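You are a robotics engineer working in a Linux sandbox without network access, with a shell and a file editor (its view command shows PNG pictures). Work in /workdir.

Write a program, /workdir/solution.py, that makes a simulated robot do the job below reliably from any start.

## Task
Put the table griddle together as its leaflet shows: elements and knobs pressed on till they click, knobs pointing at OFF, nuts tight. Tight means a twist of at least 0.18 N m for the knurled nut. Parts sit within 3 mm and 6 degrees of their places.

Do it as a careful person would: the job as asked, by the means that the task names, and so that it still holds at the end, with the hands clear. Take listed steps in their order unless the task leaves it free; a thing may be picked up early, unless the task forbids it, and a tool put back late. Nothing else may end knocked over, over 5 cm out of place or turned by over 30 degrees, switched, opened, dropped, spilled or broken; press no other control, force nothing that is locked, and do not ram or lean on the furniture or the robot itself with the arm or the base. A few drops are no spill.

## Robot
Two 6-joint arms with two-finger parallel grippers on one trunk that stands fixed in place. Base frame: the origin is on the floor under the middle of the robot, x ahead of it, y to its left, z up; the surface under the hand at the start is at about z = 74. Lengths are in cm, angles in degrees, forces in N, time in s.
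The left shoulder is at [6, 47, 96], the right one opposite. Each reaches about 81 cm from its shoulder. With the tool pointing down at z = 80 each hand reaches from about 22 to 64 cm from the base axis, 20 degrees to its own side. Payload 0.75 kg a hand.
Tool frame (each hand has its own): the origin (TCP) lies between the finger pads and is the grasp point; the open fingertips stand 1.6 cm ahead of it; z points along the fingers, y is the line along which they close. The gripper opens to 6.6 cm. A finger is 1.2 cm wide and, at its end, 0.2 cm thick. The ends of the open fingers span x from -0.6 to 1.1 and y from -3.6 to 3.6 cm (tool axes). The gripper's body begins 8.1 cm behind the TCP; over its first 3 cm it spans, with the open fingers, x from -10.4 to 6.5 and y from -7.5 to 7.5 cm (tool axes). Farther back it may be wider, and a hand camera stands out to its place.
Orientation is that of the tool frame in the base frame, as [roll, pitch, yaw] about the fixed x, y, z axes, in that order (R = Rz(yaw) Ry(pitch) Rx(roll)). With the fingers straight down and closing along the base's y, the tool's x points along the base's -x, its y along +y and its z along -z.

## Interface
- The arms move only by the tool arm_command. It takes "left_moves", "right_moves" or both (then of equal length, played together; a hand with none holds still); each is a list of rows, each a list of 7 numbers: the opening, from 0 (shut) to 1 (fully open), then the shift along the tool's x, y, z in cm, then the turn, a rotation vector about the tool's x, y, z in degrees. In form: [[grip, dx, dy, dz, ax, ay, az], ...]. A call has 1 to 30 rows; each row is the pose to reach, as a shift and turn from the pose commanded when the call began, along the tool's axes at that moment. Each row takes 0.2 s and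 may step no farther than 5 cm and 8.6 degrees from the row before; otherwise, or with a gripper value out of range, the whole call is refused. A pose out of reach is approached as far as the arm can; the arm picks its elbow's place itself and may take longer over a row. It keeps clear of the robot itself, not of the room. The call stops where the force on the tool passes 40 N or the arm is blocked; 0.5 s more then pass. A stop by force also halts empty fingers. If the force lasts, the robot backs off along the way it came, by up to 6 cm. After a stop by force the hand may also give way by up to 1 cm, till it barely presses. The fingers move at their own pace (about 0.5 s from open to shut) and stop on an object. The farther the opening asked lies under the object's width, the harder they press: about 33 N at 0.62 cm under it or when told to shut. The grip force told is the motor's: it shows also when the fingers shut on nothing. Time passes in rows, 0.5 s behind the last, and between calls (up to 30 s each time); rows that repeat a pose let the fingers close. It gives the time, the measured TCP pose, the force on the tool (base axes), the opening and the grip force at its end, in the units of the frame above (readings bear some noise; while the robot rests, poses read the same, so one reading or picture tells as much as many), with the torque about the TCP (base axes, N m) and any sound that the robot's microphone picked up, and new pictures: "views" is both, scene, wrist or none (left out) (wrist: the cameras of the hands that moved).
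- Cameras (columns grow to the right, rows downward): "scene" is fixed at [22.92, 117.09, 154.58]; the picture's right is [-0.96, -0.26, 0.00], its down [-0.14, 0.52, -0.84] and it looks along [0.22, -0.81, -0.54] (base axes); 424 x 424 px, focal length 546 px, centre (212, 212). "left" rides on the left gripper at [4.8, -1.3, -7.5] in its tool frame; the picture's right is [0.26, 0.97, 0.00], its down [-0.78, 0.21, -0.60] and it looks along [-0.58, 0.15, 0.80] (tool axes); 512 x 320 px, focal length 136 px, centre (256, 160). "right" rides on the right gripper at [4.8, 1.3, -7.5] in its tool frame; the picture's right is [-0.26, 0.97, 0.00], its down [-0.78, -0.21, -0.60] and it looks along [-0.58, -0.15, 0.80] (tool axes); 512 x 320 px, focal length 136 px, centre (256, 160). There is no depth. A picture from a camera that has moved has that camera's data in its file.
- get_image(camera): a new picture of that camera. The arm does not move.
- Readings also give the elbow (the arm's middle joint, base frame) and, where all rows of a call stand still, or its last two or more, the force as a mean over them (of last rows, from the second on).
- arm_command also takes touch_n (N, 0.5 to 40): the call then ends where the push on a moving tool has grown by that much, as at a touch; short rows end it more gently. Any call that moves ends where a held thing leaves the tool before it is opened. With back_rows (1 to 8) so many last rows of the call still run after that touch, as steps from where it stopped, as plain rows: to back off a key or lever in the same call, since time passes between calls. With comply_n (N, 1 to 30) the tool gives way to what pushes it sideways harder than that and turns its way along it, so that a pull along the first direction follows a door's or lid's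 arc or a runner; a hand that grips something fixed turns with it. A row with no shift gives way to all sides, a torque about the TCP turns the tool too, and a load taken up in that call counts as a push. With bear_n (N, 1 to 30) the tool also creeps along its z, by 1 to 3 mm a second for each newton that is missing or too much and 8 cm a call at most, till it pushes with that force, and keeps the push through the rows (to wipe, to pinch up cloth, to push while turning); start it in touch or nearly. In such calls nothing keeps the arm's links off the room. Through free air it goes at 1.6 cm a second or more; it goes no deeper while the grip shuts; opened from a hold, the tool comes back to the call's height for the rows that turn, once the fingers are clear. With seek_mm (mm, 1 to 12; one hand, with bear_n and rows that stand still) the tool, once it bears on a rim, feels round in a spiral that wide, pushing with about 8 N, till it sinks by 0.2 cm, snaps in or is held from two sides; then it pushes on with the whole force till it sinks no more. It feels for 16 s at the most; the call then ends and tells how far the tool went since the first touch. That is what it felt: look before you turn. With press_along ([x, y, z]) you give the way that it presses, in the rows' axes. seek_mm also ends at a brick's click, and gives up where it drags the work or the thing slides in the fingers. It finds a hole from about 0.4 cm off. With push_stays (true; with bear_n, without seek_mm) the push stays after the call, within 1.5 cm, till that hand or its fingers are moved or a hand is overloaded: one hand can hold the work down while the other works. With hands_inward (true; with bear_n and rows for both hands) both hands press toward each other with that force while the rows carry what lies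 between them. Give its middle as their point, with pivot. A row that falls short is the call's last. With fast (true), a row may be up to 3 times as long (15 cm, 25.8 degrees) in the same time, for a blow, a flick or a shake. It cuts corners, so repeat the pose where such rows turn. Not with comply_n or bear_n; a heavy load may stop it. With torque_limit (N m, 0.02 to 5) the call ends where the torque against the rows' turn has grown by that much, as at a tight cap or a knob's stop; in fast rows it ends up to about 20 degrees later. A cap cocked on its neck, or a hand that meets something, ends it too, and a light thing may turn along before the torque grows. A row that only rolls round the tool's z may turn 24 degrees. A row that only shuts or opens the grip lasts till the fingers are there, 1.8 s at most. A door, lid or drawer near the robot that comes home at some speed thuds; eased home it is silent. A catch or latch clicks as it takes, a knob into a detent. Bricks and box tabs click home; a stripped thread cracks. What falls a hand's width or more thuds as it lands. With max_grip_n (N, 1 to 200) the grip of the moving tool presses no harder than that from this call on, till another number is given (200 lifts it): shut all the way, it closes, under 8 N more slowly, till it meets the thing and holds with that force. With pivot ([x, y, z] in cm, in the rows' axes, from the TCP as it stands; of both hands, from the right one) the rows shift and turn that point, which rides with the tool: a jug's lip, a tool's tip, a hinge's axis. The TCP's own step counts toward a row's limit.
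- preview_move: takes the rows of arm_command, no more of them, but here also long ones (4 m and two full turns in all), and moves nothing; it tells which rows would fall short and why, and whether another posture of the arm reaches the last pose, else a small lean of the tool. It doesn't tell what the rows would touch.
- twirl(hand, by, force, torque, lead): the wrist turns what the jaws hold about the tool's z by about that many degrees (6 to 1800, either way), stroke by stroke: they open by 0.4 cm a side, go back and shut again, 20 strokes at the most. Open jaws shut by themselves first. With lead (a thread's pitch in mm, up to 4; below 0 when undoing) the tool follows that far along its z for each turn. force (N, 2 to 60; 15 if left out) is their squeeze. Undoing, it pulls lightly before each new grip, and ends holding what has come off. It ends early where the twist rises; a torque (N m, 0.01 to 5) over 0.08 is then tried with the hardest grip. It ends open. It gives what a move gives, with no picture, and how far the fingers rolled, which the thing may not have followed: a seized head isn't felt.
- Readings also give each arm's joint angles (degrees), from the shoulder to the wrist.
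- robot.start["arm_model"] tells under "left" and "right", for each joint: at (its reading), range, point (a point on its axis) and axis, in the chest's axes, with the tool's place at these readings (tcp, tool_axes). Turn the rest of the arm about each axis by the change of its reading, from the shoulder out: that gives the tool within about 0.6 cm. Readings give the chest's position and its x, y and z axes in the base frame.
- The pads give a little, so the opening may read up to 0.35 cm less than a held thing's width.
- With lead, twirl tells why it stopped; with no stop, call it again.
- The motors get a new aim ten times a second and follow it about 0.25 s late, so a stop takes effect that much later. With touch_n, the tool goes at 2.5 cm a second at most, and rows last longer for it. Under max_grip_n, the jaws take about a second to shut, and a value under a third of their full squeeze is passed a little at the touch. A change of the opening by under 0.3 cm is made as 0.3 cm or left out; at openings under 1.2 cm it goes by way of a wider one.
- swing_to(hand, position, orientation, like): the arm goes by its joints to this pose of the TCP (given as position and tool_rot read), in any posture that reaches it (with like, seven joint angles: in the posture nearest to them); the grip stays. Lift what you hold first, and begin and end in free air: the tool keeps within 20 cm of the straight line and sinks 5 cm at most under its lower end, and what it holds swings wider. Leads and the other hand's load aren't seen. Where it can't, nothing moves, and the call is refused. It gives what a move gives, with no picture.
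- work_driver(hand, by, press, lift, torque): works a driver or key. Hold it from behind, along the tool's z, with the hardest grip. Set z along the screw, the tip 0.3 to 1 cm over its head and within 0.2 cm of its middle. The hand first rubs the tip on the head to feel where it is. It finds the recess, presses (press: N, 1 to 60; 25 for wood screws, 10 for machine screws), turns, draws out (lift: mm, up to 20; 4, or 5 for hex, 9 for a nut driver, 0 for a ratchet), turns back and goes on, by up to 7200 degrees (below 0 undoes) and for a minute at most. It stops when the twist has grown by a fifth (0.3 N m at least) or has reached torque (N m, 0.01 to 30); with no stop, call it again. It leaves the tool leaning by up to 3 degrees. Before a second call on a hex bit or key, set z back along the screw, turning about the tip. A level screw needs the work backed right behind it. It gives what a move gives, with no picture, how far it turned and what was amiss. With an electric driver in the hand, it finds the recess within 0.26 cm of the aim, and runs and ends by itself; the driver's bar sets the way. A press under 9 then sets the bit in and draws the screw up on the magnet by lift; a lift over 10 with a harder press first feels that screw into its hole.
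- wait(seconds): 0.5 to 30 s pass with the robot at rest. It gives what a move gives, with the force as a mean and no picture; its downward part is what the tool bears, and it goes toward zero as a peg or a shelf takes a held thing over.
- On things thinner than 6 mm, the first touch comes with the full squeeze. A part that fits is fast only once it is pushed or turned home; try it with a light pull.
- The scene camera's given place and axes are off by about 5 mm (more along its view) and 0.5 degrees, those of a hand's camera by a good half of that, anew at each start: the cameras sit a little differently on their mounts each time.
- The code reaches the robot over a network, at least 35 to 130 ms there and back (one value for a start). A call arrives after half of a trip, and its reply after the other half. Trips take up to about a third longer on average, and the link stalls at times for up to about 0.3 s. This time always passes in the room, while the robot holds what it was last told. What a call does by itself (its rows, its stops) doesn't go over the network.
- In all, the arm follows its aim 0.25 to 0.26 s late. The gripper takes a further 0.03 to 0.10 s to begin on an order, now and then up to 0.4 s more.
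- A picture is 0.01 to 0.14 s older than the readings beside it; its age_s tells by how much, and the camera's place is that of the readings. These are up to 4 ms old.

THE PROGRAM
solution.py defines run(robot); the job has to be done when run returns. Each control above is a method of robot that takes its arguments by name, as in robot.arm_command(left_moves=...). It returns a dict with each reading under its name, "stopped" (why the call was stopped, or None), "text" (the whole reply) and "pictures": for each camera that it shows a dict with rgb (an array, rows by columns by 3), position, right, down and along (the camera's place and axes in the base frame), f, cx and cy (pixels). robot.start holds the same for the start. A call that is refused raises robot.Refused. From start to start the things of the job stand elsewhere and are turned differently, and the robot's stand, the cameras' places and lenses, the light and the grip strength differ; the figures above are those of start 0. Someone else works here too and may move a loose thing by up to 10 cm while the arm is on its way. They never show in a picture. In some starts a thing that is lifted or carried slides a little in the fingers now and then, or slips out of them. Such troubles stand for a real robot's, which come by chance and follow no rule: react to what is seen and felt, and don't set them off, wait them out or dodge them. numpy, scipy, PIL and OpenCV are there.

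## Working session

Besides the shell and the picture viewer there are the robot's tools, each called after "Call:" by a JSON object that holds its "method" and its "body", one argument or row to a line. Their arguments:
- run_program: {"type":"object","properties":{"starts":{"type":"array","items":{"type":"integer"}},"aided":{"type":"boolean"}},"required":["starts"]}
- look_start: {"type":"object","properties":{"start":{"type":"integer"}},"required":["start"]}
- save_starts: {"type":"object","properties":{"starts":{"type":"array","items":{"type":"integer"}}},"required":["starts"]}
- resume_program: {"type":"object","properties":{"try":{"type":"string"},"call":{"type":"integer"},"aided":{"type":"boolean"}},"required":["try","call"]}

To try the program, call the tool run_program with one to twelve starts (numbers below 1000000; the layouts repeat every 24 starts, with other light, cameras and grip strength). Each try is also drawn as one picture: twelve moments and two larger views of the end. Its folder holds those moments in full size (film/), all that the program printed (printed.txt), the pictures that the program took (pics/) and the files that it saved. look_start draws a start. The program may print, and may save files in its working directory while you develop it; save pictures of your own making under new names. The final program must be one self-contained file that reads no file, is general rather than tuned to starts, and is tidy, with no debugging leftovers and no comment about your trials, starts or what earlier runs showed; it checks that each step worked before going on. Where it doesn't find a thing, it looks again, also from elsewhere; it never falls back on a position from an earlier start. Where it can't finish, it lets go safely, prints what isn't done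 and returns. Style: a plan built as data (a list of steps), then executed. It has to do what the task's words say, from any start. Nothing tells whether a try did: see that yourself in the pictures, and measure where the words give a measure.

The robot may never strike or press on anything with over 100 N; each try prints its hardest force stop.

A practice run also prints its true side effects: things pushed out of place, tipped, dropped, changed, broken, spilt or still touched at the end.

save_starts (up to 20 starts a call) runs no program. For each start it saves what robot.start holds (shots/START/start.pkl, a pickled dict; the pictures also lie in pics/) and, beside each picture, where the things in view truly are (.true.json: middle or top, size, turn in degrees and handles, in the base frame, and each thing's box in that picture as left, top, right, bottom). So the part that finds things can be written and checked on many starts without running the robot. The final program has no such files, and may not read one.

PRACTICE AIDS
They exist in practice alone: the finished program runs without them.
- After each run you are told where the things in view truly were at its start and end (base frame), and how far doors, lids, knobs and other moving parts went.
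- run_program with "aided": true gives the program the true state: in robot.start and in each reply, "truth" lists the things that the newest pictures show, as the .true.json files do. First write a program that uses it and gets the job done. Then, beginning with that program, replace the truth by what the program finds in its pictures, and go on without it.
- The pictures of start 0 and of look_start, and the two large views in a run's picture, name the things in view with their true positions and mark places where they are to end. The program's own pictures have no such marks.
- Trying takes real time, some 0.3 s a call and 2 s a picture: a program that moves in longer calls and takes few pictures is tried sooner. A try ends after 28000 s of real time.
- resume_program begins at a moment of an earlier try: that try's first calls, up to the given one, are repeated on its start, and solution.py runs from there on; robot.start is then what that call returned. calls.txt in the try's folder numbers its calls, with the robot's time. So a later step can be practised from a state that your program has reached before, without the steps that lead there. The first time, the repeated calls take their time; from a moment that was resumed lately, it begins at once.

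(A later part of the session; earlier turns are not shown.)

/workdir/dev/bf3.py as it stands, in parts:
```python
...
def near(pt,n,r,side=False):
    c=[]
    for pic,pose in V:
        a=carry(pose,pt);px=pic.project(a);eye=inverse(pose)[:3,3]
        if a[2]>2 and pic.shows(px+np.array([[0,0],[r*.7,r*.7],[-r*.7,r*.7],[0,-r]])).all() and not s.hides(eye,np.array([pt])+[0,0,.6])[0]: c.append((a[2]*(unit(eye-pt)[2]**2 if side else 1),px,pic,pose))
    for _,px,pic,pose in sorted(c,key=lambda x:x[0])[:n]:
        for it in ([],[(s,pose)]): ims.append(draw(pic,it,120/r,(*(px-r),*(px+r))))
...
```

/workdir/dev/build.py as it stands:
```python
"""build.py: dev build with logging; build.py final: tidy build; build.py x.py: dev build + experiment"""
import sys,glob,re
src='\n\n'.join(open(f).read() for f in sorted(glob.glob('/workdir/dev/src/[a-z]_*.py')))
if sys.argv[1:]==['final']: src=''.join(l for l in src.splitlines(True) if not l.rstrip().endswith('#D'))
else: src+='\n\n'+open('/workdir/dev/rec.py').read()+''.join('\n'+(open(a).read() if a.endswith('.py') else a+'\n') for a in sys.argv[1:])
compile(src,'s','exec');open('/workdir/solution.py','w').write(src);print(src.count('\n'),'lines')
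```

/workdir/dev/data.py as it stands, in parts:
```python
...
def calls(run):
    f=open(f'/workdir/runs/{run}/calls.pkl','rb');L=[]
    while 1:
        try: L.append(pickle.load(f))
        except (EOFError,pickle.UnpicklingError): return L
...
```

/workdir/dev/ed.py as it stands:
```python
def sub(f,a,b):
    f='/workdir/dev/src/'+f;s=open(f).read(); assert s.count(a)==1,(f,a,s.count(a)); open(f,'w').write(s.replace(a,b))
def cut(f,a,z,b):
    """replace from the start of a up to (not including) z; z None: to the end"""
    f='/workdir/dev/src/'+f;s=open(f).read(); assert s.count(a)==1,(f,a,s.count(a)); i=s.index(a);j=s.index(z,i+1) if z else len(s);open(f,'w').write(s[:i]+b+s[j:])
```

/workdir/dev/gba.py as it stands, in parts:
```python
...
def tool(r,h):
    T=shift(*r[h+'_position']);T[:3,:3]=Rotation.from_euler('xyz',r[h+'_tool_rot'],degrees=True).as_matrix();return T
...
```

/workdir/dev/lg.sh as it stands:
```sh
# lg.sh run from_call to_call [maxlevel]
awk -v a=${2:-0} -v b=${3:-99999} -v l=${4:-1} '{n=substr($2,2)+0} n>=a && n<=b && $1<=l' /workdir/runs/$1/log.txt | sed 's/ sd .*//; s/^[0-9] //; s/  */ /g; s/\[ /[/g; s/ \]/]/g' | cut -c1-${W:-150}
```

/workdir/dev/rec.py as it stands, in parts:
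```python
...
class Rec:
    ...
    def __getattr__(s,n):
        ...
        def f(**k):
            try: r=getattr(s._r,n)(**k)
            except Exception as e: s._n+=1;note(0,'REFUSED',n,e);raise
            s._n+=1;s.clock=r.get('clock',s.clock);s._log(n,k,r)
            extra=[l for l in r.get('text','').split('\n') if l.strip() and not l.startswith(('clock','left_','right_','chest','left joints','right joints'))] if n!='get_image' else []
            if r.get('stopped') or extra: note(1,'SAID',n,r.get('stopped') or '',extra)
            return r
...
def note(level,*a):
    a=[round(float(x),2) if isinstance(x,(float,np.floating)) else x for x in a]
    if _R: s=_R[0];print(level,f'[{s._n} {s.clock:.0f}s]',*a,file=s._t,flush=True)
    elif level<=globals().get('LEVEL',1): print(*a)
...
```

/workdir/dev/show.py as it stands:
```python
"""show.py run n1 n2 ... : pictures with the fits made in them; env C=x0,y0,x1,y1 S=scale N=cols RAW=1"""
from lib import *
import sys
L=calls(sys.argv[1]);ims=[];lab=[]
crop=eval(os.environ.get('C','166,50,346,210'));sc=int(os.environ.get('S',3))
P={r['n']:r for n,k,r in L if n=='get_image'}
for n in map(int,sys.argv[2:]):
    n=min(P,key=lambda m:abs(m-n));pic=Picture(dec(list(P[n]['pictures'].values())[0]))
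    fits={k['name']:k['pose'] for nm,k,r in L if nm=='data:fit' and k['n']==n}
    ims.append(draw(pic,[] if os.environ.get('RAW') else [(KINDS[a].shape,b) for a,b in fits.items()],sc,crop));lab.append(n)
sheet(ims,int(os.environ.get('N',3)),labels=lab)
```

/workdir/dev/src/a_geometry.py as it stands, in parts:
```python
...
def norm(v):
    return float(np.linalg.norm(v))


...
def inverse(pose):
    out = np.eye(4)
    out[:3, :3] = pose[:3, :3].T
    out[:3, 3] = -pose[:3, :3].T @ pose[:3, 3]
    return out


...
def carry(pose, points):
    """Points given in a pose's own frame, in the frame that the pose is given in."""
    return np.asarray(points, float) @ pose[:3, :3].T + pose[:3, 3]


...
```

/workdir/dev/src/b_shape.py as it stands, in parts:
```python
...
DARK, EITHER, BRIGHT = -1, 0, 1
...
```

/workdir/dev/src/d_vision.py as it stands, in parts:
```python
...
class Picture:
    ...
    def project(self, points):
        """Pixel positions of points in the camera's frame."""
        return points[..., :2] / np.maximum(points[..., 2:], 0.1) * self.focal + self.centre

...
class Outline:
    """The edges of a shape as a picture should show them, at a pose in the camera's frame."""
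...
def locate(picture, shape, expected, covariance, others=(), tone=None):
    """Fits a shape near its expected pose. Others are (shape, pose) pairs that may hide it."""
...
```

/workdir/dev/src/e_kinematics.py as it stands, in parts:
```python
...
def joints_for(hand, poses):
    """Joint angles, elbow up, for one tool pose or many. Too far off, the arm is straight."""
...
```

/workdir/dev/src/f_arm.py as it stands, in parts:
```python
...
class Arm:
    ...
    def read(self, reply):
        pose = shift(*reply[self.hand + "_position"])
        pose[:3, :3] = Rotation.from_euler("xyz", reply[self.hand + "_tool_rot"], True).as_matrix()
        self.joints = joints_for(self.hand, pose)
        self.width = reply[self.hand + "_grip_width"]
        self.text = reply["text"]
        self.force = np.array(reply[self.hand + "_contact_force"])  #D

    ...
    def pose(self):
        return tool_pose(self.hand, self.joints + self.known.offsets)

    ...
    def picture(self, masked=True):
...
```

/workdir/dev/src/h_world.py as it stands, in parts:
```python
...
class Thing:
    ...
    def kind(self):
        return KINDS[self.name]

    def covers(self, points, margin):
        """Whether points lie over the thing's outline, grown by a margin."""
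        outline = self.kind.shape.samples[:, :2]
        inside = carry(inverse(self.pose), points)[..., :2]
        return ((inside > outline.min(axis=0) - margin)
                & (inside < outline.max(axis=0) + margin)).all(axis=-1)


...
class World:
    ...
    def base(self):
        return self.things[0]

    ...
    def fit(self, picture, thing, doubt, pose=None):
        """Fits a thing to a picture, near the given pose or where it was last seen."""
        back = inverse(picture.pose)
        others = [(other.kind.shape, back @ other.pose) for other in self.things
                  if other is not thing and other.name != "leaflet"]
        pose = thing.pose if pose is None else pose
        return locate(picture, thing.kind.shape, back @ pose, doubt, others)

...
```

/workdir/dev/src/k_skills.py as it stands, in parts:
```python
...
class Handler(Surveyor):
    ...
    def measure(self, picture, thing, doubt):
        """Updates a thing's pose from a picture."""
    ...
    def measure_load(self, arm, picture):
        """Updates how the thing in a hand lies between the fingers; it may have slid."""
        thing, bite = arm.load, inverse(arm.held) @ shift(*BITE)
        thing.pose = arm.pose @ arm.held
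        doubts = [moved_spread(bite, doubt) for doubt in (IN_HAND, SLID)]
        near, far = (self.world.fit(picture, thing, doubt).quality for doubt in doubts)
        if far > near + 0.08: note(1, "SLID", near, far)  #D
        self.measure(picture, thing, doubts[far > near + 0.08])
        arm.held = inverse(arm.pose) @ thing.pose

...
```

View /workdir/v/a.png

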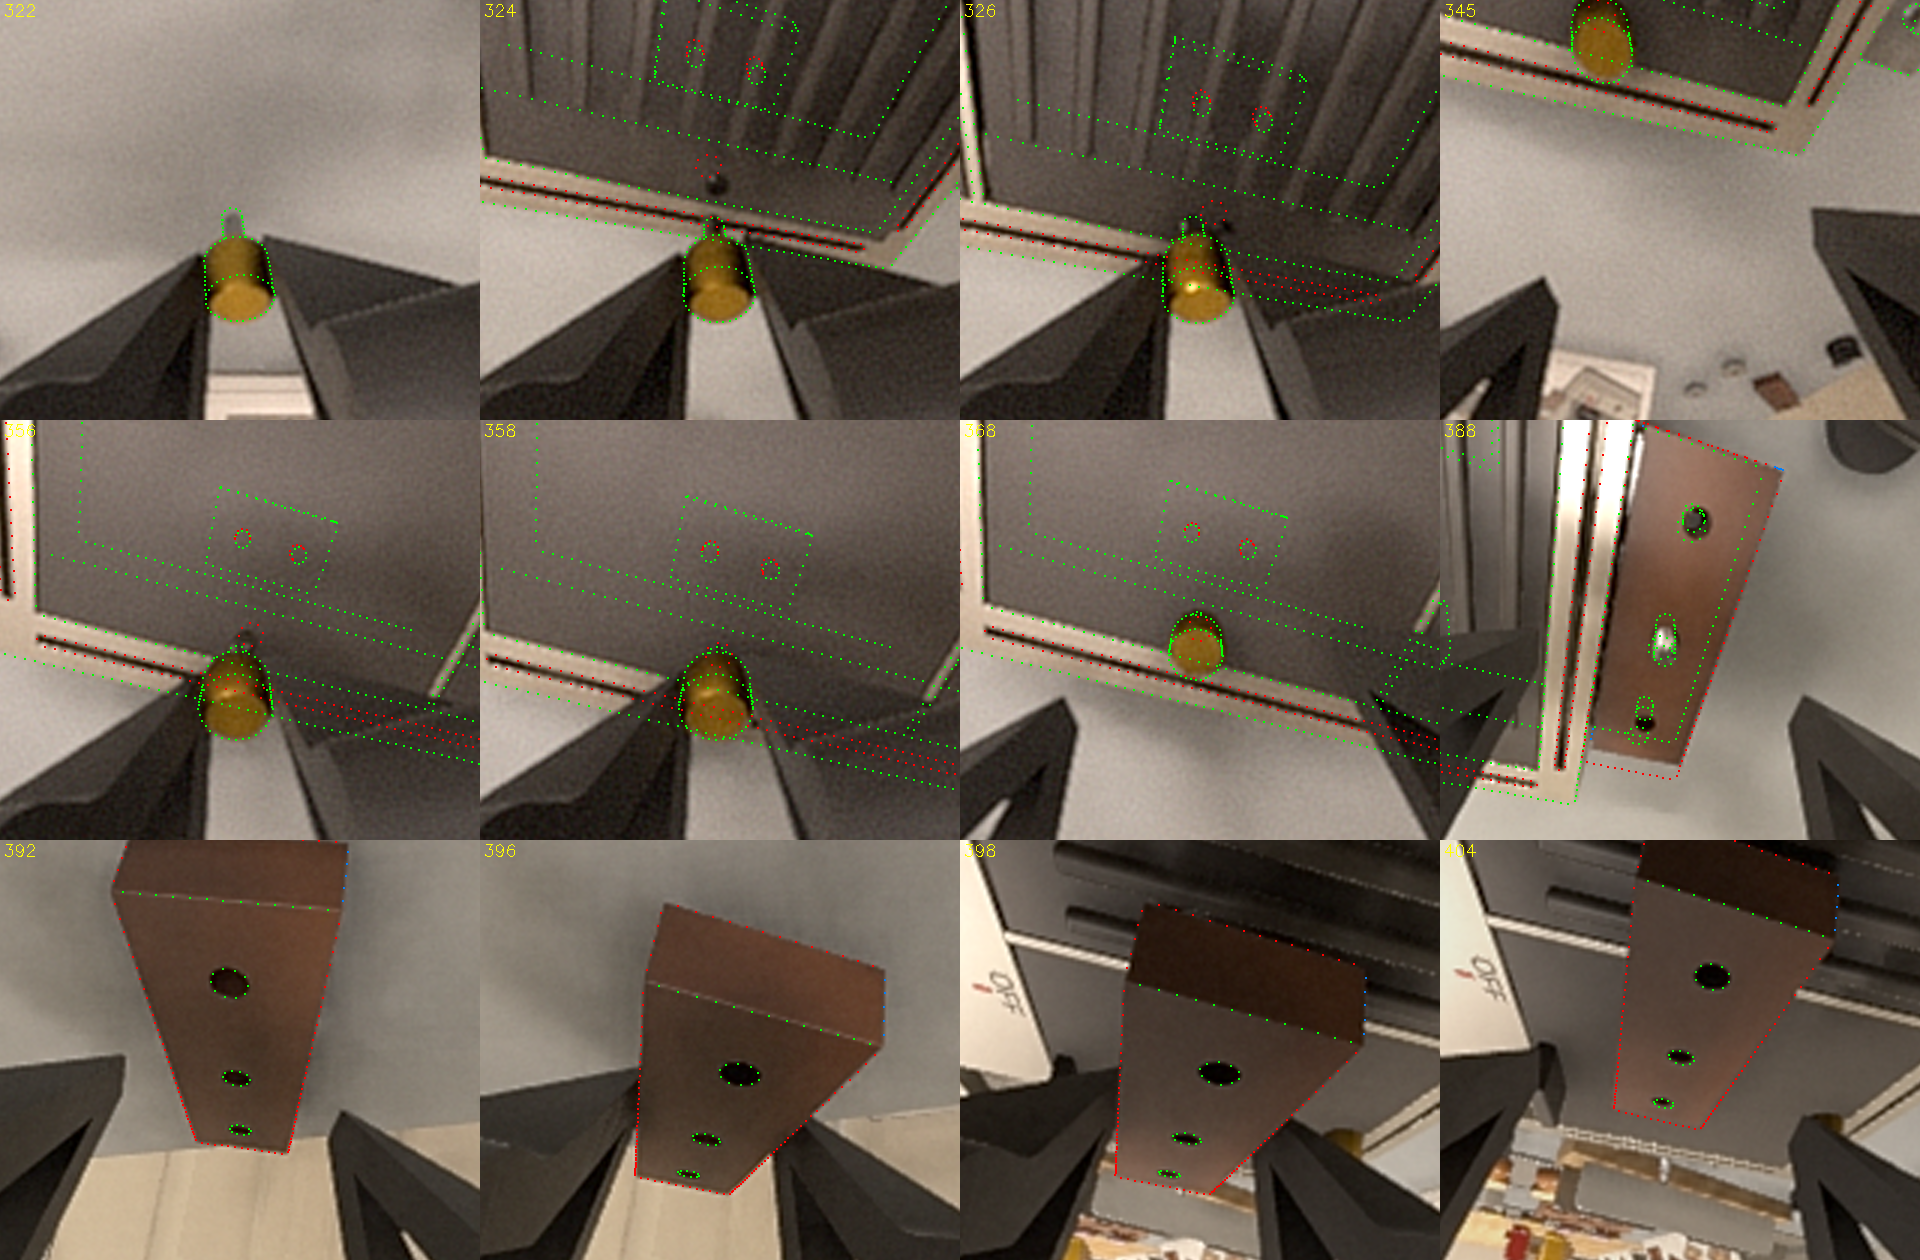

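```bash
cd /workdir/dev && cat > t.py <<'E'
from gba import *
for n,k,r in calls('017_start13'):
    if 325<=r['n']<=331 and n=='arm_command': print(r['n'],r['right_joint angles'],np.array(k['right_moves'])[[0,1,-1],1:].ravel(),[l for l in r['text'].split('\n') if 'reach' in l])
print(calls('014_start13')[0][2]['arm_model']['right'])
E
python t.py | cut -c1-1200; grep 'measure base' ../runs/017_start13/log.txt | sed 's/surprise.*sd/sd/' | head -9
```

```text
325 [52.2, 69.0, 0.0, 17.1, 2.2, 86.5, 9.1] [ 0.    0.    0.    0.    0.    0.    0.24 -0.85  0.67 -0.34  8.27 -0.14  0.79 -0.18  1.87 -0.68  9.06  0.1 ] []
327 [52.5, 69.3, 0.0, 16.8, 2.3, 85.0, 9.1] [-1.29  0.17 -2.67 -0.54 -3.78 -0.2  -2.47  0.33 -5.43 -1.07 -7.56 -0.39 -0.16 -0.45  1.3   0.28 -0.37  0.32] []
328 [52.4, 69.6, 0.0, 16.4, 2.1, 85.4, 9.2] [-1.44  0.59 -3.22 -0.89 -4.16 -0.49 -2.72  1.15 -6.56 -1.78 -8.32 -0.98  0.02  0.12  0.    0.    0.   -0.  ] []
329 [52.4, 70.0, 0.0, 15.7, 2.1, 85.0, 9.3] [-1.51  0.47 -3.36 -0.82 -4.31 -0.39 -2.84  0.91 -6.83 -1.63 -8.63 -0.78  0.    0.02 -0.01 -0.   -0.    0.  ] ['right hand out of reach, approached as far as the arm can: row 1 (row 1: joint 2 at its end (1 is at the shoulder); short by 2.0 cm and 2.0 degrees)']
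330 [52.8, 67.8, 0.0, 17.4, 2.5, 81.9, 9.1] [-0.28  0.39 -1.54 -0.4  -0.98 -0.4  -1.61  0.57 -3.32 -0.38 -4.32 -1.04 -1.38  0.49 -1.24 -0.64 -3.35 -0.14] []
331 [52.9, 61.5, 0.0, 29.8, 2.5, 75.6, 9.1] [ 0.    0.    0.    0.    0.    0.   -0.46 -0.29 -3.95  0.04 -2.69 -0.28  0.66  0.28 -0.1  -0.01  0.05 -0.03] []
{'at': [43.57, 19.09, 0.0, 81.29, 0.06, 80.53, 43.3], 'range': [[-175.0, 175.0], [-104.0, 70.0], [0.0, 0.0], [2.0, 178.0], [-175.0, 175.0], [-105.0, 126.0], [-175.0, 175.0]], 'point': [[6.0, -47.0, -4.81], [6.0, -47.0, 0.0], [6.0, -47.0, 0.0], [17.19, -36.36, 26.4], [31.44, -22.8, 22.8], [38.57, -16.02, 21.0], [38.44, -16.13, 10.53]], 'axis': [[0.0, 0.0, 1.0], [-0.6892, 0.7246, 0.0], [0.0, 0.0, 0.0], [-0.6892, 0.7246, 0.0], [0.7127, 0.678, -0.18], [-0.6891, 0.7247, 0.001], [-0.0121, -0.0101, -0.9999]], 'slides': [False, False, False, False, False, False, False], 'tcp': [38.33, -16.22, 1.03], 'tool_axes': [[-0.9999, -0.0036, 0.0113], [-0.0037, 0.9999, -0.0101], [-0.0113, -0.0101, -0.9999]]}
2 [324 565s] measure base q 0.68 share 0.18 sd [0.04 0.04 0.06 0.2  0.19 0.16]
2 [326 567s] measure base q 0.66 share 0.17 sd [0.04 0.04 0.06 0.22 0.19 0.15]
2 [334 588s] measure base q 0.69 share 0.21 sd [0.01 0.03 0.04 0.26 0.21 0.12]
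2 [345 612s] measure base q 0.74 share 0.2 sd [0.04 0.06 0.11 0.39 0.3  0.14]
2 [356 631s] measure base q 0.65 share 0.11 sd [0.01 0.04 0.02 0.23 0.07 0.15]
2 [358 633s] measure base q 0.64 share 0.09 sd [0.02 0.03 0.02 0.27 0.09 0.13]
2 [368 654s] measure base q 0.63 share 0.12 sd [0.02 0.03 0.04 0.45 0.16 0.14]
2 [379 674s] measure base q 0.8 share 0.04 sd [0.03 0.05 0.09 0.27 0.26 0.16]
2 [381 676s] measure base q 0.84 share 0.03 sd [0.03 0.05 0.09 0.35 0.25 0.15]
```

```bash
cd /workdir/dev && cat > t.py <<'E'
import re,sys
from gba import *
rows=[]
for run in sys.argv[1:]:
    R={r['n']:(k,r) for n,k,r in calls(run) if n=='arm_command'}
    L=open(f'/workdir/runs/{run}/log.txt').read().split('\n')
    for a,b in zip(L,L[1:]):
        if ' approach ' in a and ('gripped' in b or 'measure' in b):
            n=int(a.split('[')[1].split()[0]);m=int(b.split('[')[1].split()[0])
            if m!=n+1: continue
            e,lag=[np.array(x.split(),float) for x in re.findall(r'\[([^\]]*)\]',a)[1:3]]
            k,r=R[n];h=list(k)[0].split('_')[0];q=joints_for(h,tool(r,h))
            rows.append((run[-2:],h[0],n,'G' if 'gripped' in b else 'm',e[:3],lag,q.round()))
for r in rows:
    if r[0]=='13' and r[1]=='l' or r[0]=='t9' and r[1]=='r': print(*r)
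for t in 'Gm': print(t,np.sqrt(np.mean([r[4]**2 for r in rows if r[3]==t],axis=0)))
E
python t.py 014_start9 016_start13 017_start13 | sed 's/  */ /g'
```

```text
t9 r 78 m [-0.23 -0.16 -0.1 ] [-0.15 0.38 -0.03 -0.26 0.09 0.06] [ 47. 30. 101. -1. 47. 70.]
t9 r 80 G [-0.08 -0.17 -0.18] [-0.09 0.12 0.2 -0.07 -0.12 0.19] [ 47. 32. 101. -0. 45. 69.]
t9 r 94 m [-0.07 0.01 0.01] [-0.15 0.22 0.38 -0.2 -0.34 0.18] [ 56. 32. 99. 10. 38. -45.]
t9 r 96 G [-0.06 -0.03 -0.1 ] [-0.21 0.15 0.21 -0.01 -0.02 -0.17] [ 56. 35. 99. 11. 35. -47.]
t9 r 144 m [-0.08 0.03 0.01] [-0.24 0.33 0.02 0.21 0.16 -0.21] [62. 50. 68. -6. 51. 20.]
t9 r 146 G [0.1 0.1 0.75] [-0.07 0.55 0.32 -0.1 -0.13 0.27] [62. 50. 69. -7. 50. 21.]
t9 r 230 m [-0.12 0.19 -0.04] [-0.24 0.74 -0.35 -0.12 0.66 0.13] [ 16. 60. 51. 6. 44. -20.]
t9 r 232 G [-0.03 0.14 0.31] [-0.22 0.85 -0.34 -0.23 0.71 0.17] [ 16. 61. 52. 6. 43. -20.]
t9 r 238 m [-0.2 -0.08 -0.07] [-0.1 0.58 -0.05 -0.54 -0.1 0.41] [ 53. 45. 77. 26. 47. -72.]
t9 r 246 m [-0.09 0.05 -0.14] [-0.12 0.36 0.14 -0.63 0.06 0.61] [ 53. 45. 77. 28. 47. -73.]
t9 r 254 m [-0.17 -0. -0.16] [-0.21 0.34 0.07 -0.54 -0.03 0.47] [ 52. 45. 77. 30. 47. -75.]
t9 r 262 m [-0.06 -0.06 -0.17] [-0.26 0.41 -0.15 -0.21 0.36 0. ] [ 52. 45. 77. 32. 47. -77.]
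13 l 275 m [-0.31 0.18 -0.15] [ 0.1 0.1 0.03 -0.3 -0.08 0.38] [-44. 20. 128. 4. 33. 39.]
13 l 277 G [-0.09 0.1 -0.1 ] [-0.11 0.18 -0.12 -0.02 0.43 -0.01] [-45. 20. 128. 4. 33. 39.]
13 l 283 m [ 0.33 -0.19 0.54] [-0.15 0.53 0.48 -0.41 0.18 -0.06] [-61. 46. 64. 4. 73. 14.]
13 l 294 m [-0.17 0.07 -0.22] [-0.01 0.2 -0.12 0.16 0.55 0.25] [-20. 32. 107. -34. 39. 98.]
13 l 296 G [-0.09 0.04 -0.06] [-0.08 0.24 0.01 0.2 0.25 0.2 ] [-20. 33. 107. -34. 39. 98.]
13 l 302 m [ 0.27 -0.12 0.59] [-0.15 0.54 0.45 -0.05 0.21 0.01] [-62. 58. 44. -3. 57. 15.]
13 l 372 m [-0.34 0.09 -0.23] [-0.17 0.11 -0.09 0.03 0.15 -0.13] [-18. 20. 125. 4. 36. -19.]
13 l 374 G [-0.06 0.06 -0.2 ] [ 0.11 -0.08 0.13 -0.29 0.32 0.2 ] [-18. 22. 125. 4. 35. -19.]
13 l 380 m [-0.02 0.02 0.14] [-0.09 0.34 0.06 -0.05 0.14 0.03] [-51. 31. 89. 5. 61. -66.]
13 l 391 m [0.15 0.11 0.21] [-0.04 -0.14 1.06 -0.5 -0.5 -0.02] [-20. 64. 46. 42. 60. -83.]
13 l 393 G [ 0.35 -0.06 0.6 ] [-0.09 0.39 0.75 -0.38 0.11 0.25] [-20. 66. 45. 42. 60. -83.]
G [0.11 0.11 0.27]
m [0.2 0.26 0.48]
```

```bash
cd /workdir/dev && cat > t.py <<'E'
from gba import *
for h,s in (('left',1),('right',-1)):
  for run in ('014_start13','016_start13','017_start13'):
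    for n,k,r in calls(run):
        if run[:3]=='014' and r['n']>183: break
        if n=='swing_to' and k['hand']==h: print(h,r['n'],'swing')
        if n=='arm_command' and h+'_moves' in k and norm(tool(r,h)[:3,3]-(30,48*s,98))<3 and (r['n']<450 or r['n']>900): print(h,r['n'],np.array(r[h+'_position']),np.array(r[h+'_tool_rot']))
E
python t.py
```

```text
left 1 swing
left 3 [30.08 47.86 98.52] [179.8   1.5 179.8]
left 17 [29.95 48.11 98.6 ] [ 180.     1.4 -179.8]
left 75 [29.61 48.68 98.49] [176.3  -0.4 178.9]
left 125 [29.72 49.03 98.46] [176.2   0.  179. ]
left 159 [29.33 48.78 98.43] [176.1  -0.3 178.8]
left 182 [29.39 48.81 98.34] [176.1  -0.5 178.9]
left 314 [29.44 48.79 98.4 ] [176.1  -0.4 179.1]
left 314 [29.42 48.71 98.32] [176.1  -0.5 179. ]
left 405 [29.41 48.94 98.4 ] [176.3  -0.5 178.9]
left 919 [29.53 48.87 98.49] [175.9   0.3 179.3]
left 969 [29.47 48.85 98.34] [175.8  -0.1 178.9]
left 1007 [29.58 49.11 98.52] [175.9   0.  179.1]
right 7 swing
right 9 [ 30.14 -48.06  98.41] [ 179.9    1.2 -179.8]
right 14 [ 30.14 -47.9   98.58] [ 180.     1.1 -179.8]
right 46 [ 30.08 -47.95  98.32] [-179.9    1.1  180. ]
right 92 [ 29.78 -47.4   98.5 ] [177.5   0.2 178.4]
right 142 [ 29.69 -47.53  98.48] [177.6   0.4 178.2]
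right 183 [ 29.71 -47.23  98.52] [177.5   0.6 177.9]
right 272 [ 29.98 -47.41  98.61] [177.5   0.4 178.4]
right 347 swing
right 369 [ 30.02 -47.39  98.8 ] [177.5   0.9 178.4]
right 432 [ 29.76 -47.33  98.33] [177.4   0.2 178.4]
right 942 [ 30.31 -47.22  98.59] [177.5   1.  178.2]
right 988 [ 30.   -47.22  98.78] [177.6   0.7 177.8]
```

```bash
cd /workdir/dev && python - <<'E'
from ed import *
sub('h_world.py','''        return locate(picture, thing.kind.shape, back @ pose, doubt, others)''','''        tone = EITHER if self.base.covers(pose[:3, 3], 2.0) else None
        return locate(picture, thing.kind.shape, back @ pose, doubt, others, tone)''')
cut('k_skills.py','        near, far = (self.world.fit','        arm.held = inverse(arm.pose) @ thing.pose','''        near, far = (self.world.fit(picture, thing, doubt) for doubt in doubts)
        outline = Outline(picture, thing.kind.shape, near.pose)
        moved = picture.project(carry(far.pose, outline.points)) - outline.pixels
        slid = far.quality > near.quality + 0.1 and np.mean(np.sum(moved * outline.normals, axis=1) ** 2) > 4
        if far.quality > near.quality + 0.08: note(1, "SLID", slid, near.quality, far.quality, np.mean(np.sum(moved * outline.normals, axis=1) ** 2) ** .5)  #D
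        self.measure(picture, thing, doubts[int(slid)])
''')
sub('k_skills.py','tries=8','tries=4')
E
grep 'step 12 ' ../runs/017_start13/log.txt; python build.py "RESUME='/workdir/runs/017_start13/state_12.pkl'"
```

```text
0 [388 687s] == step 12 cpu 5.94
2125 lines
```

Call:
{"method": "resume_program", "body": {
  "try": "017_start13",
  "call": 388
}}

```text
start 13: the program ran to its end; ended at 1608 s after 337 calls; force stops 3, the hardest at 40 N; side effects: tg pin block was pushed out of place; picture: runs/018_start13/film.png
truly, at the start (base frame, cm): griddle base middle [54.0, 0.5, 77.5], turned -91.0 degrees; long splash guard middle [53.1, -36.1, 77.7], turned -9.0 degrees; grease cup middle [36.7, -11.5, 75.4], turned 98.0 degrees; ceramic rest middle [54.2, -27.1, 74.6], turned -93.0 degrees; ribbed plate middle [34.4, 26.5, 75.3], turned -83.0 degrees; lock pin middle [56.4, -20.3, 75.5], turned -81.0 degrees; side handle middle [36.9, 37.9, 74.7], turned -89.0 degrees; short splash guard middle [45.0, -38.1, 77.7], turned -9.0 degrees; ceramic rest middle [61.7, -26.0, 74.6], turned -133.0 degrees; flat plate middle [50.2, 26.5, 75.3], turned -87.0 degrees; lock pin middle [27.1, -18.7, 75.5], turned 94.0 degrees; side handle middle [68.9, 37.6, 74.7], turned -30.0 degrees; short splash guard middle [60.2, -40.4, 77.7], turned -9.0 degrees; heating element middle [30.8, -29.0, 74.7], turned -92.0 degrees; knurled nut middle [65.2, 27.7, 74.6], turned 75.0 degrees; heating element middle [46.7, -26.2, 74.7], turned -91.0 degrees
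truly, at the end (base frame, cm): griddle base middle [46.5, -1.0, 77.5], turned -81.0 degrees; long splash guard middle [55.7, 0.4, 81.5], turned 99.0 degrees; grease cup middle [41.0, -11.8, 80.5], turned -81.0 degrees; ribbed plate middle [47.5, 5.5, 80.5], turned -81.0 degrees; lock pin middle [53.0, 6.3, 79.7], turned -69.0 degrees; side handle middle [36.3, 37.2, 74.7], turned 95.0 degrees; short splash guard middle [46.4, 12.7, 81.5], turned -171.0 degrees; flat plate middle [49.4, -6.9, 80.5], turned -81.0 degrees; lock pin middle [54.9, -6.1, 79.7], turned 68.0 degrees; side handle middle [51.0, -16.5, 79.1], turned 98.0 degrees; short splash guard middle [50.5, -13.7, 81.5], turned 9.0 degrees; knurled nut middle [46.1, 15.1, 80.5], turned 62.0 degrees; knurled nut middle [51.0, -16.5, 80.4], turned 20.0 degrees; control knob middle [39.4, -4.2, 81.2], turned -82.0 degrees; control knob middle [38.5, 1.5, 81.2], turned -82.0 degrees; control knob middle [37.6, 7.2, 81.2], turned -81.0 degrees
Trying again: the side handle is not seen where it should be
Trying again: the arm stopped (stopped in row 3 (right hand): the force on the tool passed its limit at 40 N (the readings are from after the stop); the commanded pose is now the measured one)
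Trying again: the arm stopped (stopped in row 4 (right hand): the force on the tool passed its limit at 40 N (the readings are from after the stop); the commanded pose is now the measured one)
Trying again: the arm stopped (stopped in row 3 (right hand): the force on the tool passed its limit at 40 N (the readings are from after the stop); the commanded pose is now the measured one)
Stopped, because the base did not slide to its place. Not done: put back what was moved
```

```bash
cd /workdir/dev && W=360 sh lg.sh 018_start13 | grep -v 'choose' | sed -E 's/offset \[[^]]*\] //; s/skew ([-0-9]+) .*/skew \1/'
```

```text
[388 0s] pick side handle left [69.3 37.31 74.03] lean 36.0 skew -14
[390 690s] TROUBLE the side handle is not seen where it should be
[391 691s] SAID arm_command ['left hand out of reach, approached as far as the arm can: row 2 (row 2: joint 2 at its end (1 is at the shoulder); short by 2.5 cm and 3.0 degrees)']
[399 700s] close look side handle 0.83 [69.3 37.26]
[399 700s] pick side handle left [69.3 37.26 74.07] lean 36.0 skew -14
[405 710s] gripped 3.31 of 3.4 [-0.43 -0.01 -0.41 0.08 -0.48 -0.39]
[407 712s] set down side handle [39.35 -5.25 80.05] -168.21
[415 727s] pick side handle right [39.53 -5.39 80.17] lean 18.0 skew 0
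[422 744s] gripped 3.28 of 3.4 [0. -0.25 -0.22 0.57 -0.21 0.08]
[429 756s] peck 0 at [-0.03 -0.11 1.81 -0.26 0.59 0.28] sunk 0.69
[430 758s] sink [0.06 -0.06 0.51 -0.43 0.76 -0.22] [-0.6 -0.9 2.]
[435 762s] CHECK side handle [0.05 -0.01 0.01 1.53 0.83 -1.15]
[435 762s] == step 13 cpu 4.96
[435 762s] pick knurled nut left [65.59 27.38 73.92] lean 18.0 skew 0
[442 777s] gripped 2.47 of 2.54 [-0.1 -0.06 -0.12 -0.2 -0.21 -0.12]
[444 779s] set down knurled nut [45.8 18.4 74.] -16.56
[452 790s] pick knurled nut left [45.91 18.28 73.99] lean 0.0 skew 0
[458 800s] gripped 2.47 of 2.54 [0.01 -0.04 0.14 0.16 0.09 0.01]
[465 812s] peck 0 at [0.02 -0.14 0.62 -0.1 -0.05 -0.09] sunk 0.48
[466 876s] SAID twirl ['fingers rolled: 690.0', 'strokes: 7']
[466 876s] twirl [35.99 11.42 82.54] [-50.96 33.84 86.63 3.67 63.83 161.22] 5.89
[468 943s] SAID twirl ['fingers rolled: 720.0', 'strokes: 6']
[468 943s] twirl [35.87 11.51 82.26] [-51.01 33.93 87.1 3.65 63.38 -12.04] 5.96
[470 994s] SAID twirl ['fingers rolled: 720.0', 'strokes: 6']
[470 994s] twirl [35.95 11.39 82.17] [-50.9 34.17 86.85 3.35 63.23 -13.51] 3.83
[476 998s] CHECK knurled nut [0.02 0.01 -0.07 0.16 0.28 0.08]
[476 998s] == step 14 cpu 7.85
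[476 998s] pick knurled nut left [71. 26.41 73.92] lean 36.0 skew 0
[483 1011s] gripped 2.47 of 2.54 [-0.26 0.01 -0.09 0.11 -0.63 -0.13]
[485 1013s] set down knurled nut [39.47 -8.24 79.95] -46.87
[493 1028s] pick knurled nut right [39.4 -8.24 79.89] lean 0.0 skew 0
[500 1043s] gripped 2.43 of 2.54 [-0.09 -0.11 -0.24 0.23 -0.35 0.11]
[507 1055s] peck 0 at [-0.02 0.01 0.42 -0.3 0.44 -0.17] sunk 0.68
[508 1113s] SAID twirl ['fingers rolled: 720.0', 'strokes: 6']
[508 1113s] twirl [44.06 -19.41 81.94] [35.36 34.78 86.16 2.3 61.82 30.33] 5.83
[510 1164s] SAID twirl ['fingers rolled: 720.0', 'strokes: 6']
[510 1164s] twirl [44.1 -19.39 81.99] [35.4 34.71 86.17 2.18 61.73 28.43] 3.83
[512 1213s] SAID twirl ['fingers rolled: 720.0', 'strokes: 6']
[512 1213s] twirl [44.27 -19.32 82.11] [35.45 34.71 85.91 1.89 61.68 27.03] 3.85
[518 1219s] CHECK knurled nut [0.02 -0.12 0.09 1.3 0.1 0.]
[518 1219s] == step 15 cpu 10.72
[518 1219s] pick short guard right [45. -38.16 74.82] lean 18.0 skew 0
[525 1230s] gripped 0.2 of 0.27 [0.08 -0.01 0.23 0.3 0.21 0.11]
[533 1248s] peck 0 at [0.03 -0.09 0.56 -0.16 0.04 0.03] sunk 0.34
[534 1249s] sink [-0.02 0.04 0.14 -0.51 -0.15 0.2] [-3.2 -5.7 8.6]
[539 1255s] CHECK short guard [-0.48 0.13 0.22 2.22 0.15 0.49]
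[539 1255s] == step 16 cpu 12.12
[539 1255s] pick short guard right [60.22 -40.48 74.84] lean 0.0 skew 0
[546 1270s] gripped 0.2 of 0.27 [-0.11 -0.01 -0.16 0.21 -0.07 -0.14]
[553 1284s] peck 0 at [0.21 -0.01 1.11 -0.07 -0.41 0.18] sunk -0.21
[554 1287s] peck 1 at [0.04 0.18 1.07 0.09 -0.17 -0.14] sunk -0.17
[555 1290s] peck 2 at [0.17 -0.12 1.1 -0. -0.28 0.18] sunk -0.2
[556 1293s] peck 3 at [0.06 0.03 1.1 0.01 -0.29 0.08] sunk -0.2
[557 1296s] peck 4 at [-0.06 -0.1 1.1 0.04 -0.38 0.09] sunk -0.2
[558 1300s] peck 5 at [0.1 0.01 1.1 0.13 -0.36 0.08] sunk -0.2
[561 1305s] peck 6 at [-0.04 0.04 1.1 0.06 -0.17 -0.02] sunk -0.2
[562 1308s] peck 7 at [-0.2 0.05 1.1 0.16 -0.14 0.08] sunk -0.2
[563 1310s] sink [-0.04 0.13 -0.31 0.06 -0.05 0.16] [0.7 0.3 13.]
[568 1316s] CHECK short guard [0.27 0.04 -0.19 -2.83 -0.46 -0.62]
[568 1316s] == step 17 cpu 13.81
[568 1316s] pick long guard right [53.09 -36.16 74.89] lean 18.0 skew 0
[574 1325s] gripped 0.23 of 0.27 [0.2 -0.01 -0. 0.11 0.42 0.12]
[581 1340s] peck 0 at [0.29 -0.06 1.2 0.14 -0.32 -0.3] sunk -0.3
[582 1343s] peck 1 at [-0.08 -0.32 -0.09 -0.57 0.46 -0.42] sunk 0.99
[582 1343s] sink [-0.08 -0.32 -0.09 -0.57 0.46 -0.42] [-6. -5.3 -0.5]
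[587 1349s] CHECK long guard [-0. 0.44 0.79 -2.81 6.65 -0.54]
[587 1349s] == step 18 cpu 15.14
[587 1349s] pick grease cup right [31.45 -37.97 73.84] lean 6.0 skew 0
[593 1361s] gripped 3.28 of 3.4 [0.06 -0.11 0.09 0.05 0.03 0.28]
[600 1375s] peck 0 at [0.04 -0.13 1.02 -0.01 0.04 -0.04] sunk 0.38
[601 1376s] sink [-0.05 0.28 0.26 -0.22 -0.21 0.21] [-3.1 -1.1 13.]
[602 1380s] sink [-0.01 0.35 0.23 -0.06 -0.06 0.4] [-5. -3.8 17.]
[603 1383s] sink [-0. 0.29 0.26 -0.03 0.07 1.29] [-3.6 -1.3 16.2]
[609 1391s] CHECK grease cup [-0.2 -0.02 0.22 -0.14 5.47 0.36]
[609 1391s] == step 19 cpu 16.38
[609 1391s] pick knob right [65.17 -31.96 73.95] lean 18.0 skew 0
[615 1402s] gripped 0.88 of 0.9 [0.13 -0.06 -0.02 -0.03 0.2 -0.05]
[622 1417s] peck 0 at [0.08 -0.01 0.28 -0.1 -0.09 0.17] sunk 0.62
[623 1418s] press 6 [31.26 -8.48 82.57] [2.5 4.1 7.3]
[624 1420s] press 12 [31.27 -8.5 82.53] [3.9 5.4 15.3]
[625 1421s] SAID arm_command ['heard: snap']
[625 1421s] press 18 [31.27 -8.47 82.45] [4.1 8.7 19.2]
[630 1426s] CHECK knob [-0.01 0.15 -0.06 0.02 -0.94 -1.9]
[630 1426s] == step 20 cpu 17.58
[630 1426s] pick knob left [59.05 36.46 74.02] lean 0.0 skew 0
[637 1438s] gripped 0.88 of 0.9 [0.26 -0.19 0.16 0.15 0.23 -0.1]
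[644 1453s] peck 0 at [-0.06 -0.01 0.11 -0.08 0.24 -0.18] sunk 0.79
[645 1454s] press 6 [29.57 -2.96 82.18] [2. -7.5 12.6]
[646 1456s] press 12 [29.56 -2.95 82.18] [2.5 -8.4 16.]
[647 1457s] press 18 [29.55 -2.94 82.18] [-0.5 -2.8 18.6]
[648 1459s] SAID arm_command ['heard: snap']
[648 1459s] press 24 [29.56 -2.96 82.1] [1.6 -4.7 27.2]
[653 1464s] CHECK knob [-0.02 -0.03 -0.01 -0.38 0.28 -0.62]
[653 1464s] == step 21 cpu 18.67
[653 1464s] pick knob left [27.61 14.72 74.08] lean 12.0 skew 0
[659 1475s] gripped 0.88 of 0.9 [0.09 -0.06 0.09 0. 0.37 -0.1]
[666 1489s] peck 0 at [0.07 0.05 0.29 0.09 0.11 -0.03] sunk 0.61
[667 1491s] press 6 [28.3 2.67 82.3] [1.8 -3.6 8.1]
[668 1492s] press 12 [28.3 2.67 82.29] [2.2 -5.5 16.1]
[669 1494s] SAID arm_command ['heard: snap']
[669 1494s] press 18 [28.32 2.68 82.2] [2.2 -3.5 21.2]
[674 1499s] CHECK knob [-0. 0.08 0.02 -0.5 0.36 0.51]
[674 1499s] == step 22 cpu 20.19
[674 1499s] hold left 0.05 [-14.4 -10.15 4.35] 0.0
[674 1499s] hold right 0.03 [14.4 -10.15 4.35] 0.0
[688 1530s] SAID arm_command stopped in row 3 (right hand): the force on the tool passed its limit at 40 N (the readings are from after the stop); the commanded pose is now the measured one ['stops so far: 1, the hardest at 40 N', 'stopped in row 3 (right hand): the force on the tool passed its limit at 40 N (the readings are from after the stop); the comman
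[688 1530s] TROUBLE the arm stopped (stopped in row 3 (right hand): the force on the tool passed its limit at 40 N (the readings are from after the stop); the commanded pose is now the measured one)
[689 1531s] SAID arm_command ['stops so far: 1, the hardest at 40 N']
[690 1532s] SAID arm_command ['stops so far: 1, the hardest at 40 N']
[691 1534s] SAID arm_command ['stops so far: 1, the hardest at 40 N']
[693 1538s] SAID arm_command ['stops so far: 1, the hardest at 40 N']
[694 1541s] SAID arm_command ['stops so far: 1, the hardest at 40 N']
[694 1541s] base moved [44.71 -2.47 74.03] -81.01 [2.79 -9.54 0.03 -0.1 -0.14 9.88]
[694 1541s] hold left 0.03 [-14.4 -10.15 4.35] 0.0
[694 1541s] hold right 0.02 [14.4 -10.15 4.35] 0.0
[695 1545s] SAID arm_command ['stops so far: 1, the hardest at 40 N']
[697 1547s] SAID arm_command ['stops so far: 1, the hardest at 40 N']
[698 1552s] SAID arm_command ['stops so far: 1, the hardest at 40 N']
[700 1554s] SAID arm_command ['stops so far: 1, the hardest at 40 N']
[701 1559s] SAID arm_command ['stops so far: 1, the hardest at 40 N']
[702 1561s] SAID arm_command ['stops so far: 1, the hardest at 40 N']
[703 1562s] SAID arm_command stopped in row 4 (right hand): the force on the tool passed its limit at 40 N (the readings are from after the stop); the commanded pose is now the measured one ['stops so far: 2, the hardest at 40 N', 'stopped in row 4 (right hand): the force on the tool passed its limit at 40 N (the readings are from after the stop); the comman
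[703 1562s] TROUBLE the arm stopped (stopped in row 4 (right hand): the force on the tool passed its limit at 40 N (the readings are from after the stop); the commanded pose is now the measured one)
[704 1564s] SAID arm_command ['stops so far: 2, the hardest at 40 N']
[705 1565s] SAID arm_command ['stops so far: 2, the hardest at 40 N']
[706 1567s] SAID arm_command ['stops so far: 2, the hardest at 40 N']
[708 1571s] SAID arm_command ['stops so far: 2, the hardest at 40 N']
[709 1574s] SAID arm_command ['stops so far: 2, the hardest at 40 N']
[709 1574s] base moved [45.37 -2.08 74.] -81.13 [2.39 -8.88 0. -0.35 0.19 9.76]
[709 1574s] hold left 0.03 [-14.4 -10.15 4.35] 0.0
[709 1574s] hold right 0.02 [14.4 -10.15 4.35] 0.0
[710 1578s] SAID arm_command ['stops so far: 2, the hardest at 40 N']
[712 1580s] SAID arm_command ['stops so far: 2, the hardest at 40 N']
[713 1585s] SAID arm_command ['stops so far: 2, the hardest at 40 N']
[715 1587s] SAID arm_command ['stops so far: 2, the hardest at 40 N']
[716 1592s] SAID arm_command ['stops so far: 2, the hardest at 40 N']
[717 1594s] SAID arm_command ['stops so far: 2, the hardest at 40 N']
[718 1596s] SAID arm_command ['stops so far: 2, the hardest at 40 N']
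[719 1597s] SAID arm_command stopped in row 3 (right hand): the force on the tool passed its limit at 40 N (the readings are from after the stop); the commanded pose is now the measured one ['stops so far: 3, the hardest at 40 N', 'stopped in row 3 (right hand): the force on the tool passed its limit at 40 N (the readings are from after the stop); the comman
[719 1597s] TROUBLE the arm stopped (stopped in row 3 (right hand): the force on the tool passed its limit at 40 N (the readings are from after the stop); the commanded pose is now the measured one)
[720 1598s] SAID arm_command ['stops so far: 3, the hardest at 40 N']
[721 1599s] SAID arm_command ['stops so far: 3, the hardest at 40 N']
[722 1602s] SAID arm_command ['stops so far: 3, the hardest at 40 N']
[724 1605s] SAID arm_command ['stops so far: 3, the hardest at 40 N']
[725 1608s] SAID arm_command ['stops so far: 3, the hardest at 40 N']
[725 1608s] base moved [46.95 -1.23 73.91] -80.65 [1.51 -7.31 -0.09 -0.23 0.48 10.23]
[725 1608s] STOPPED the base did not slide to its place
```

```bash
cd /workdir/dev && sed -i "s/'left joints','right joints'/'left joints','right joints','stops so far','stopped in'/" rec.py && cat > t.py <<'E'
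from gba import *
a=[r for n,k,r in calls('017_start13') if r['n']==388 and n=='get_image'][0];b=calls('018_start13')[0][2]
print(a['pictures']['left']['position'],b['pictures']['left']['position'],a['clock'] if 'clock' in a else '',b.get('clock'))
for n,k,r in calls('018_start13'):
    if r['n'] in (507,508,510) and 'text' in r: print(n,{x:r[x] for x in r if x.startswith('right_') and 'elbow' not in x or x not in calls('014_start13')[0][2]})
E
python t.py; W=200 sh lg.sh 018_start13 680 704 2 | grep slide; sed -n 370,380p ../runs/018_start13/calls.txt | tr '\n' ';'; sed -n 370,380p ../runs/017_start13/calls.txt| tr '\n' ';'; C=136,30,376,210 S=2 N=4 python show.py 018_start13 464 467 506 509 518 532 539 552 580 587 609 674
```

```text
[31.32  9.36 91.21] [31.75 26.99 91.88]  685.5
arm_command {'right_position': [43.68, -19.3, 82.24], 'right_tool_rot': [179.5, -3.1, -177.6], 'right_contact_force': [-2.1, -2.1, 4.0], 'right_moment': [0.14, 0.11, 0.03], 'right_grip_width': 2.43, 'right_gripper_force': 33.3, 'right_joint angles': [35.4, 34.2, 0.0, 86.5, 2.5, 61.8, 31.7], "right joints allow a turn about the tool's z of": [140.0, -200.0]}
twirl {'left_mean force': [-0.09, 0.02, 0.28], 'right_position': [43.74, -19.35, 81.88], 'right_tool_rot': [179.7, -3.4, -176.1], 'right_contact_force': [0.6, -0.6, -1.4], 'right_mean force': [0.44, 0.05, -1.2], 'right_moment': [0.07, -0.06, -0.02], 'right_grip_width': 5.83, 'right_gripper_force': 0.1, 'right_joint angles': [35.4, 34.8, 0.0, 86.1, 2.3, 61.9, 30.3], 'fingers rolled': 720.0, 'strokes': 6}
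twirl {'left_mean force': [-0.02, -0.01, 0.0], 'right_position': [43.78, -19.33, 81.93], 'right_tool_rot': [179.6, -3.2, -174.1], 'right_contact_force': [0.3, -0.1, -0.6], 'right_mean force': [0.24, -0.11, -0.56], 'right_moment': [0.12, -0.08, -0.02], 'right_grip_width': 3.83, 'right_gripper_force': 0.1, 'right_joint angles': [35.4, 34.7, 0.0, 86.2, 2.3, 61.7, 28.3], 'fingers rolled': 720.0, 'strokes': 6}
[684 1524s] slide 9 [1.43 0.61 -0.05 5.58 2.19 -11.9 -1. 3. 3.13] [0.68 0.12 0.02 5.26 2.88 -16.3 -18.3 3.1 3.17]
[685 1526s] slide 8 [0.49 0.15 -0.26 8.15 3.3 -18.6 7.7 3.7 3.08] [-0.27 -0.49 -0.41 6.49 3.1 -12.8 -10.1 3.1 3.08]
[686 1527s] slide 7 [-0.87 -0.54 -0.26 9.03 3.56 -12.9 3.3 -1.4 3.1] [-0.54 -0.84 -0.66 6. 2.23 -7.8 -6.2 -1.4 3.02]
[687 1528s] slide 6 [1.11 0.36 -0.25 7.47 2.58 -23. 13. 5.2 3.1] [0.74 -0.14 -0.54 5.03 0.72 -25.5 -19.4 15.5 3.15]
370 660.1 s arm_command;371 660.2 s get_image;372 662.7 s arm_command;373 662.8 s get_image;374 665.9 s arm_command;375 667.1 s arm_command;376 669.1 s arm_command;377 669.2 s get_image;378 672.4 s arm_command;379 672.5 s get_image;380 675.0 s arm_command;370 660.1 s arm_command;371 660.2 s get_image;372 662.7 s arm_command;373 662.8 s get_image;374 665.9 s arm_command;375 667.1 s arm_command;376 669.1 s arm_command;377 669.2 s get_image;378 673.9 s arm_command;379 674.0 s get_image;380 676.4 s arm_command;
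```

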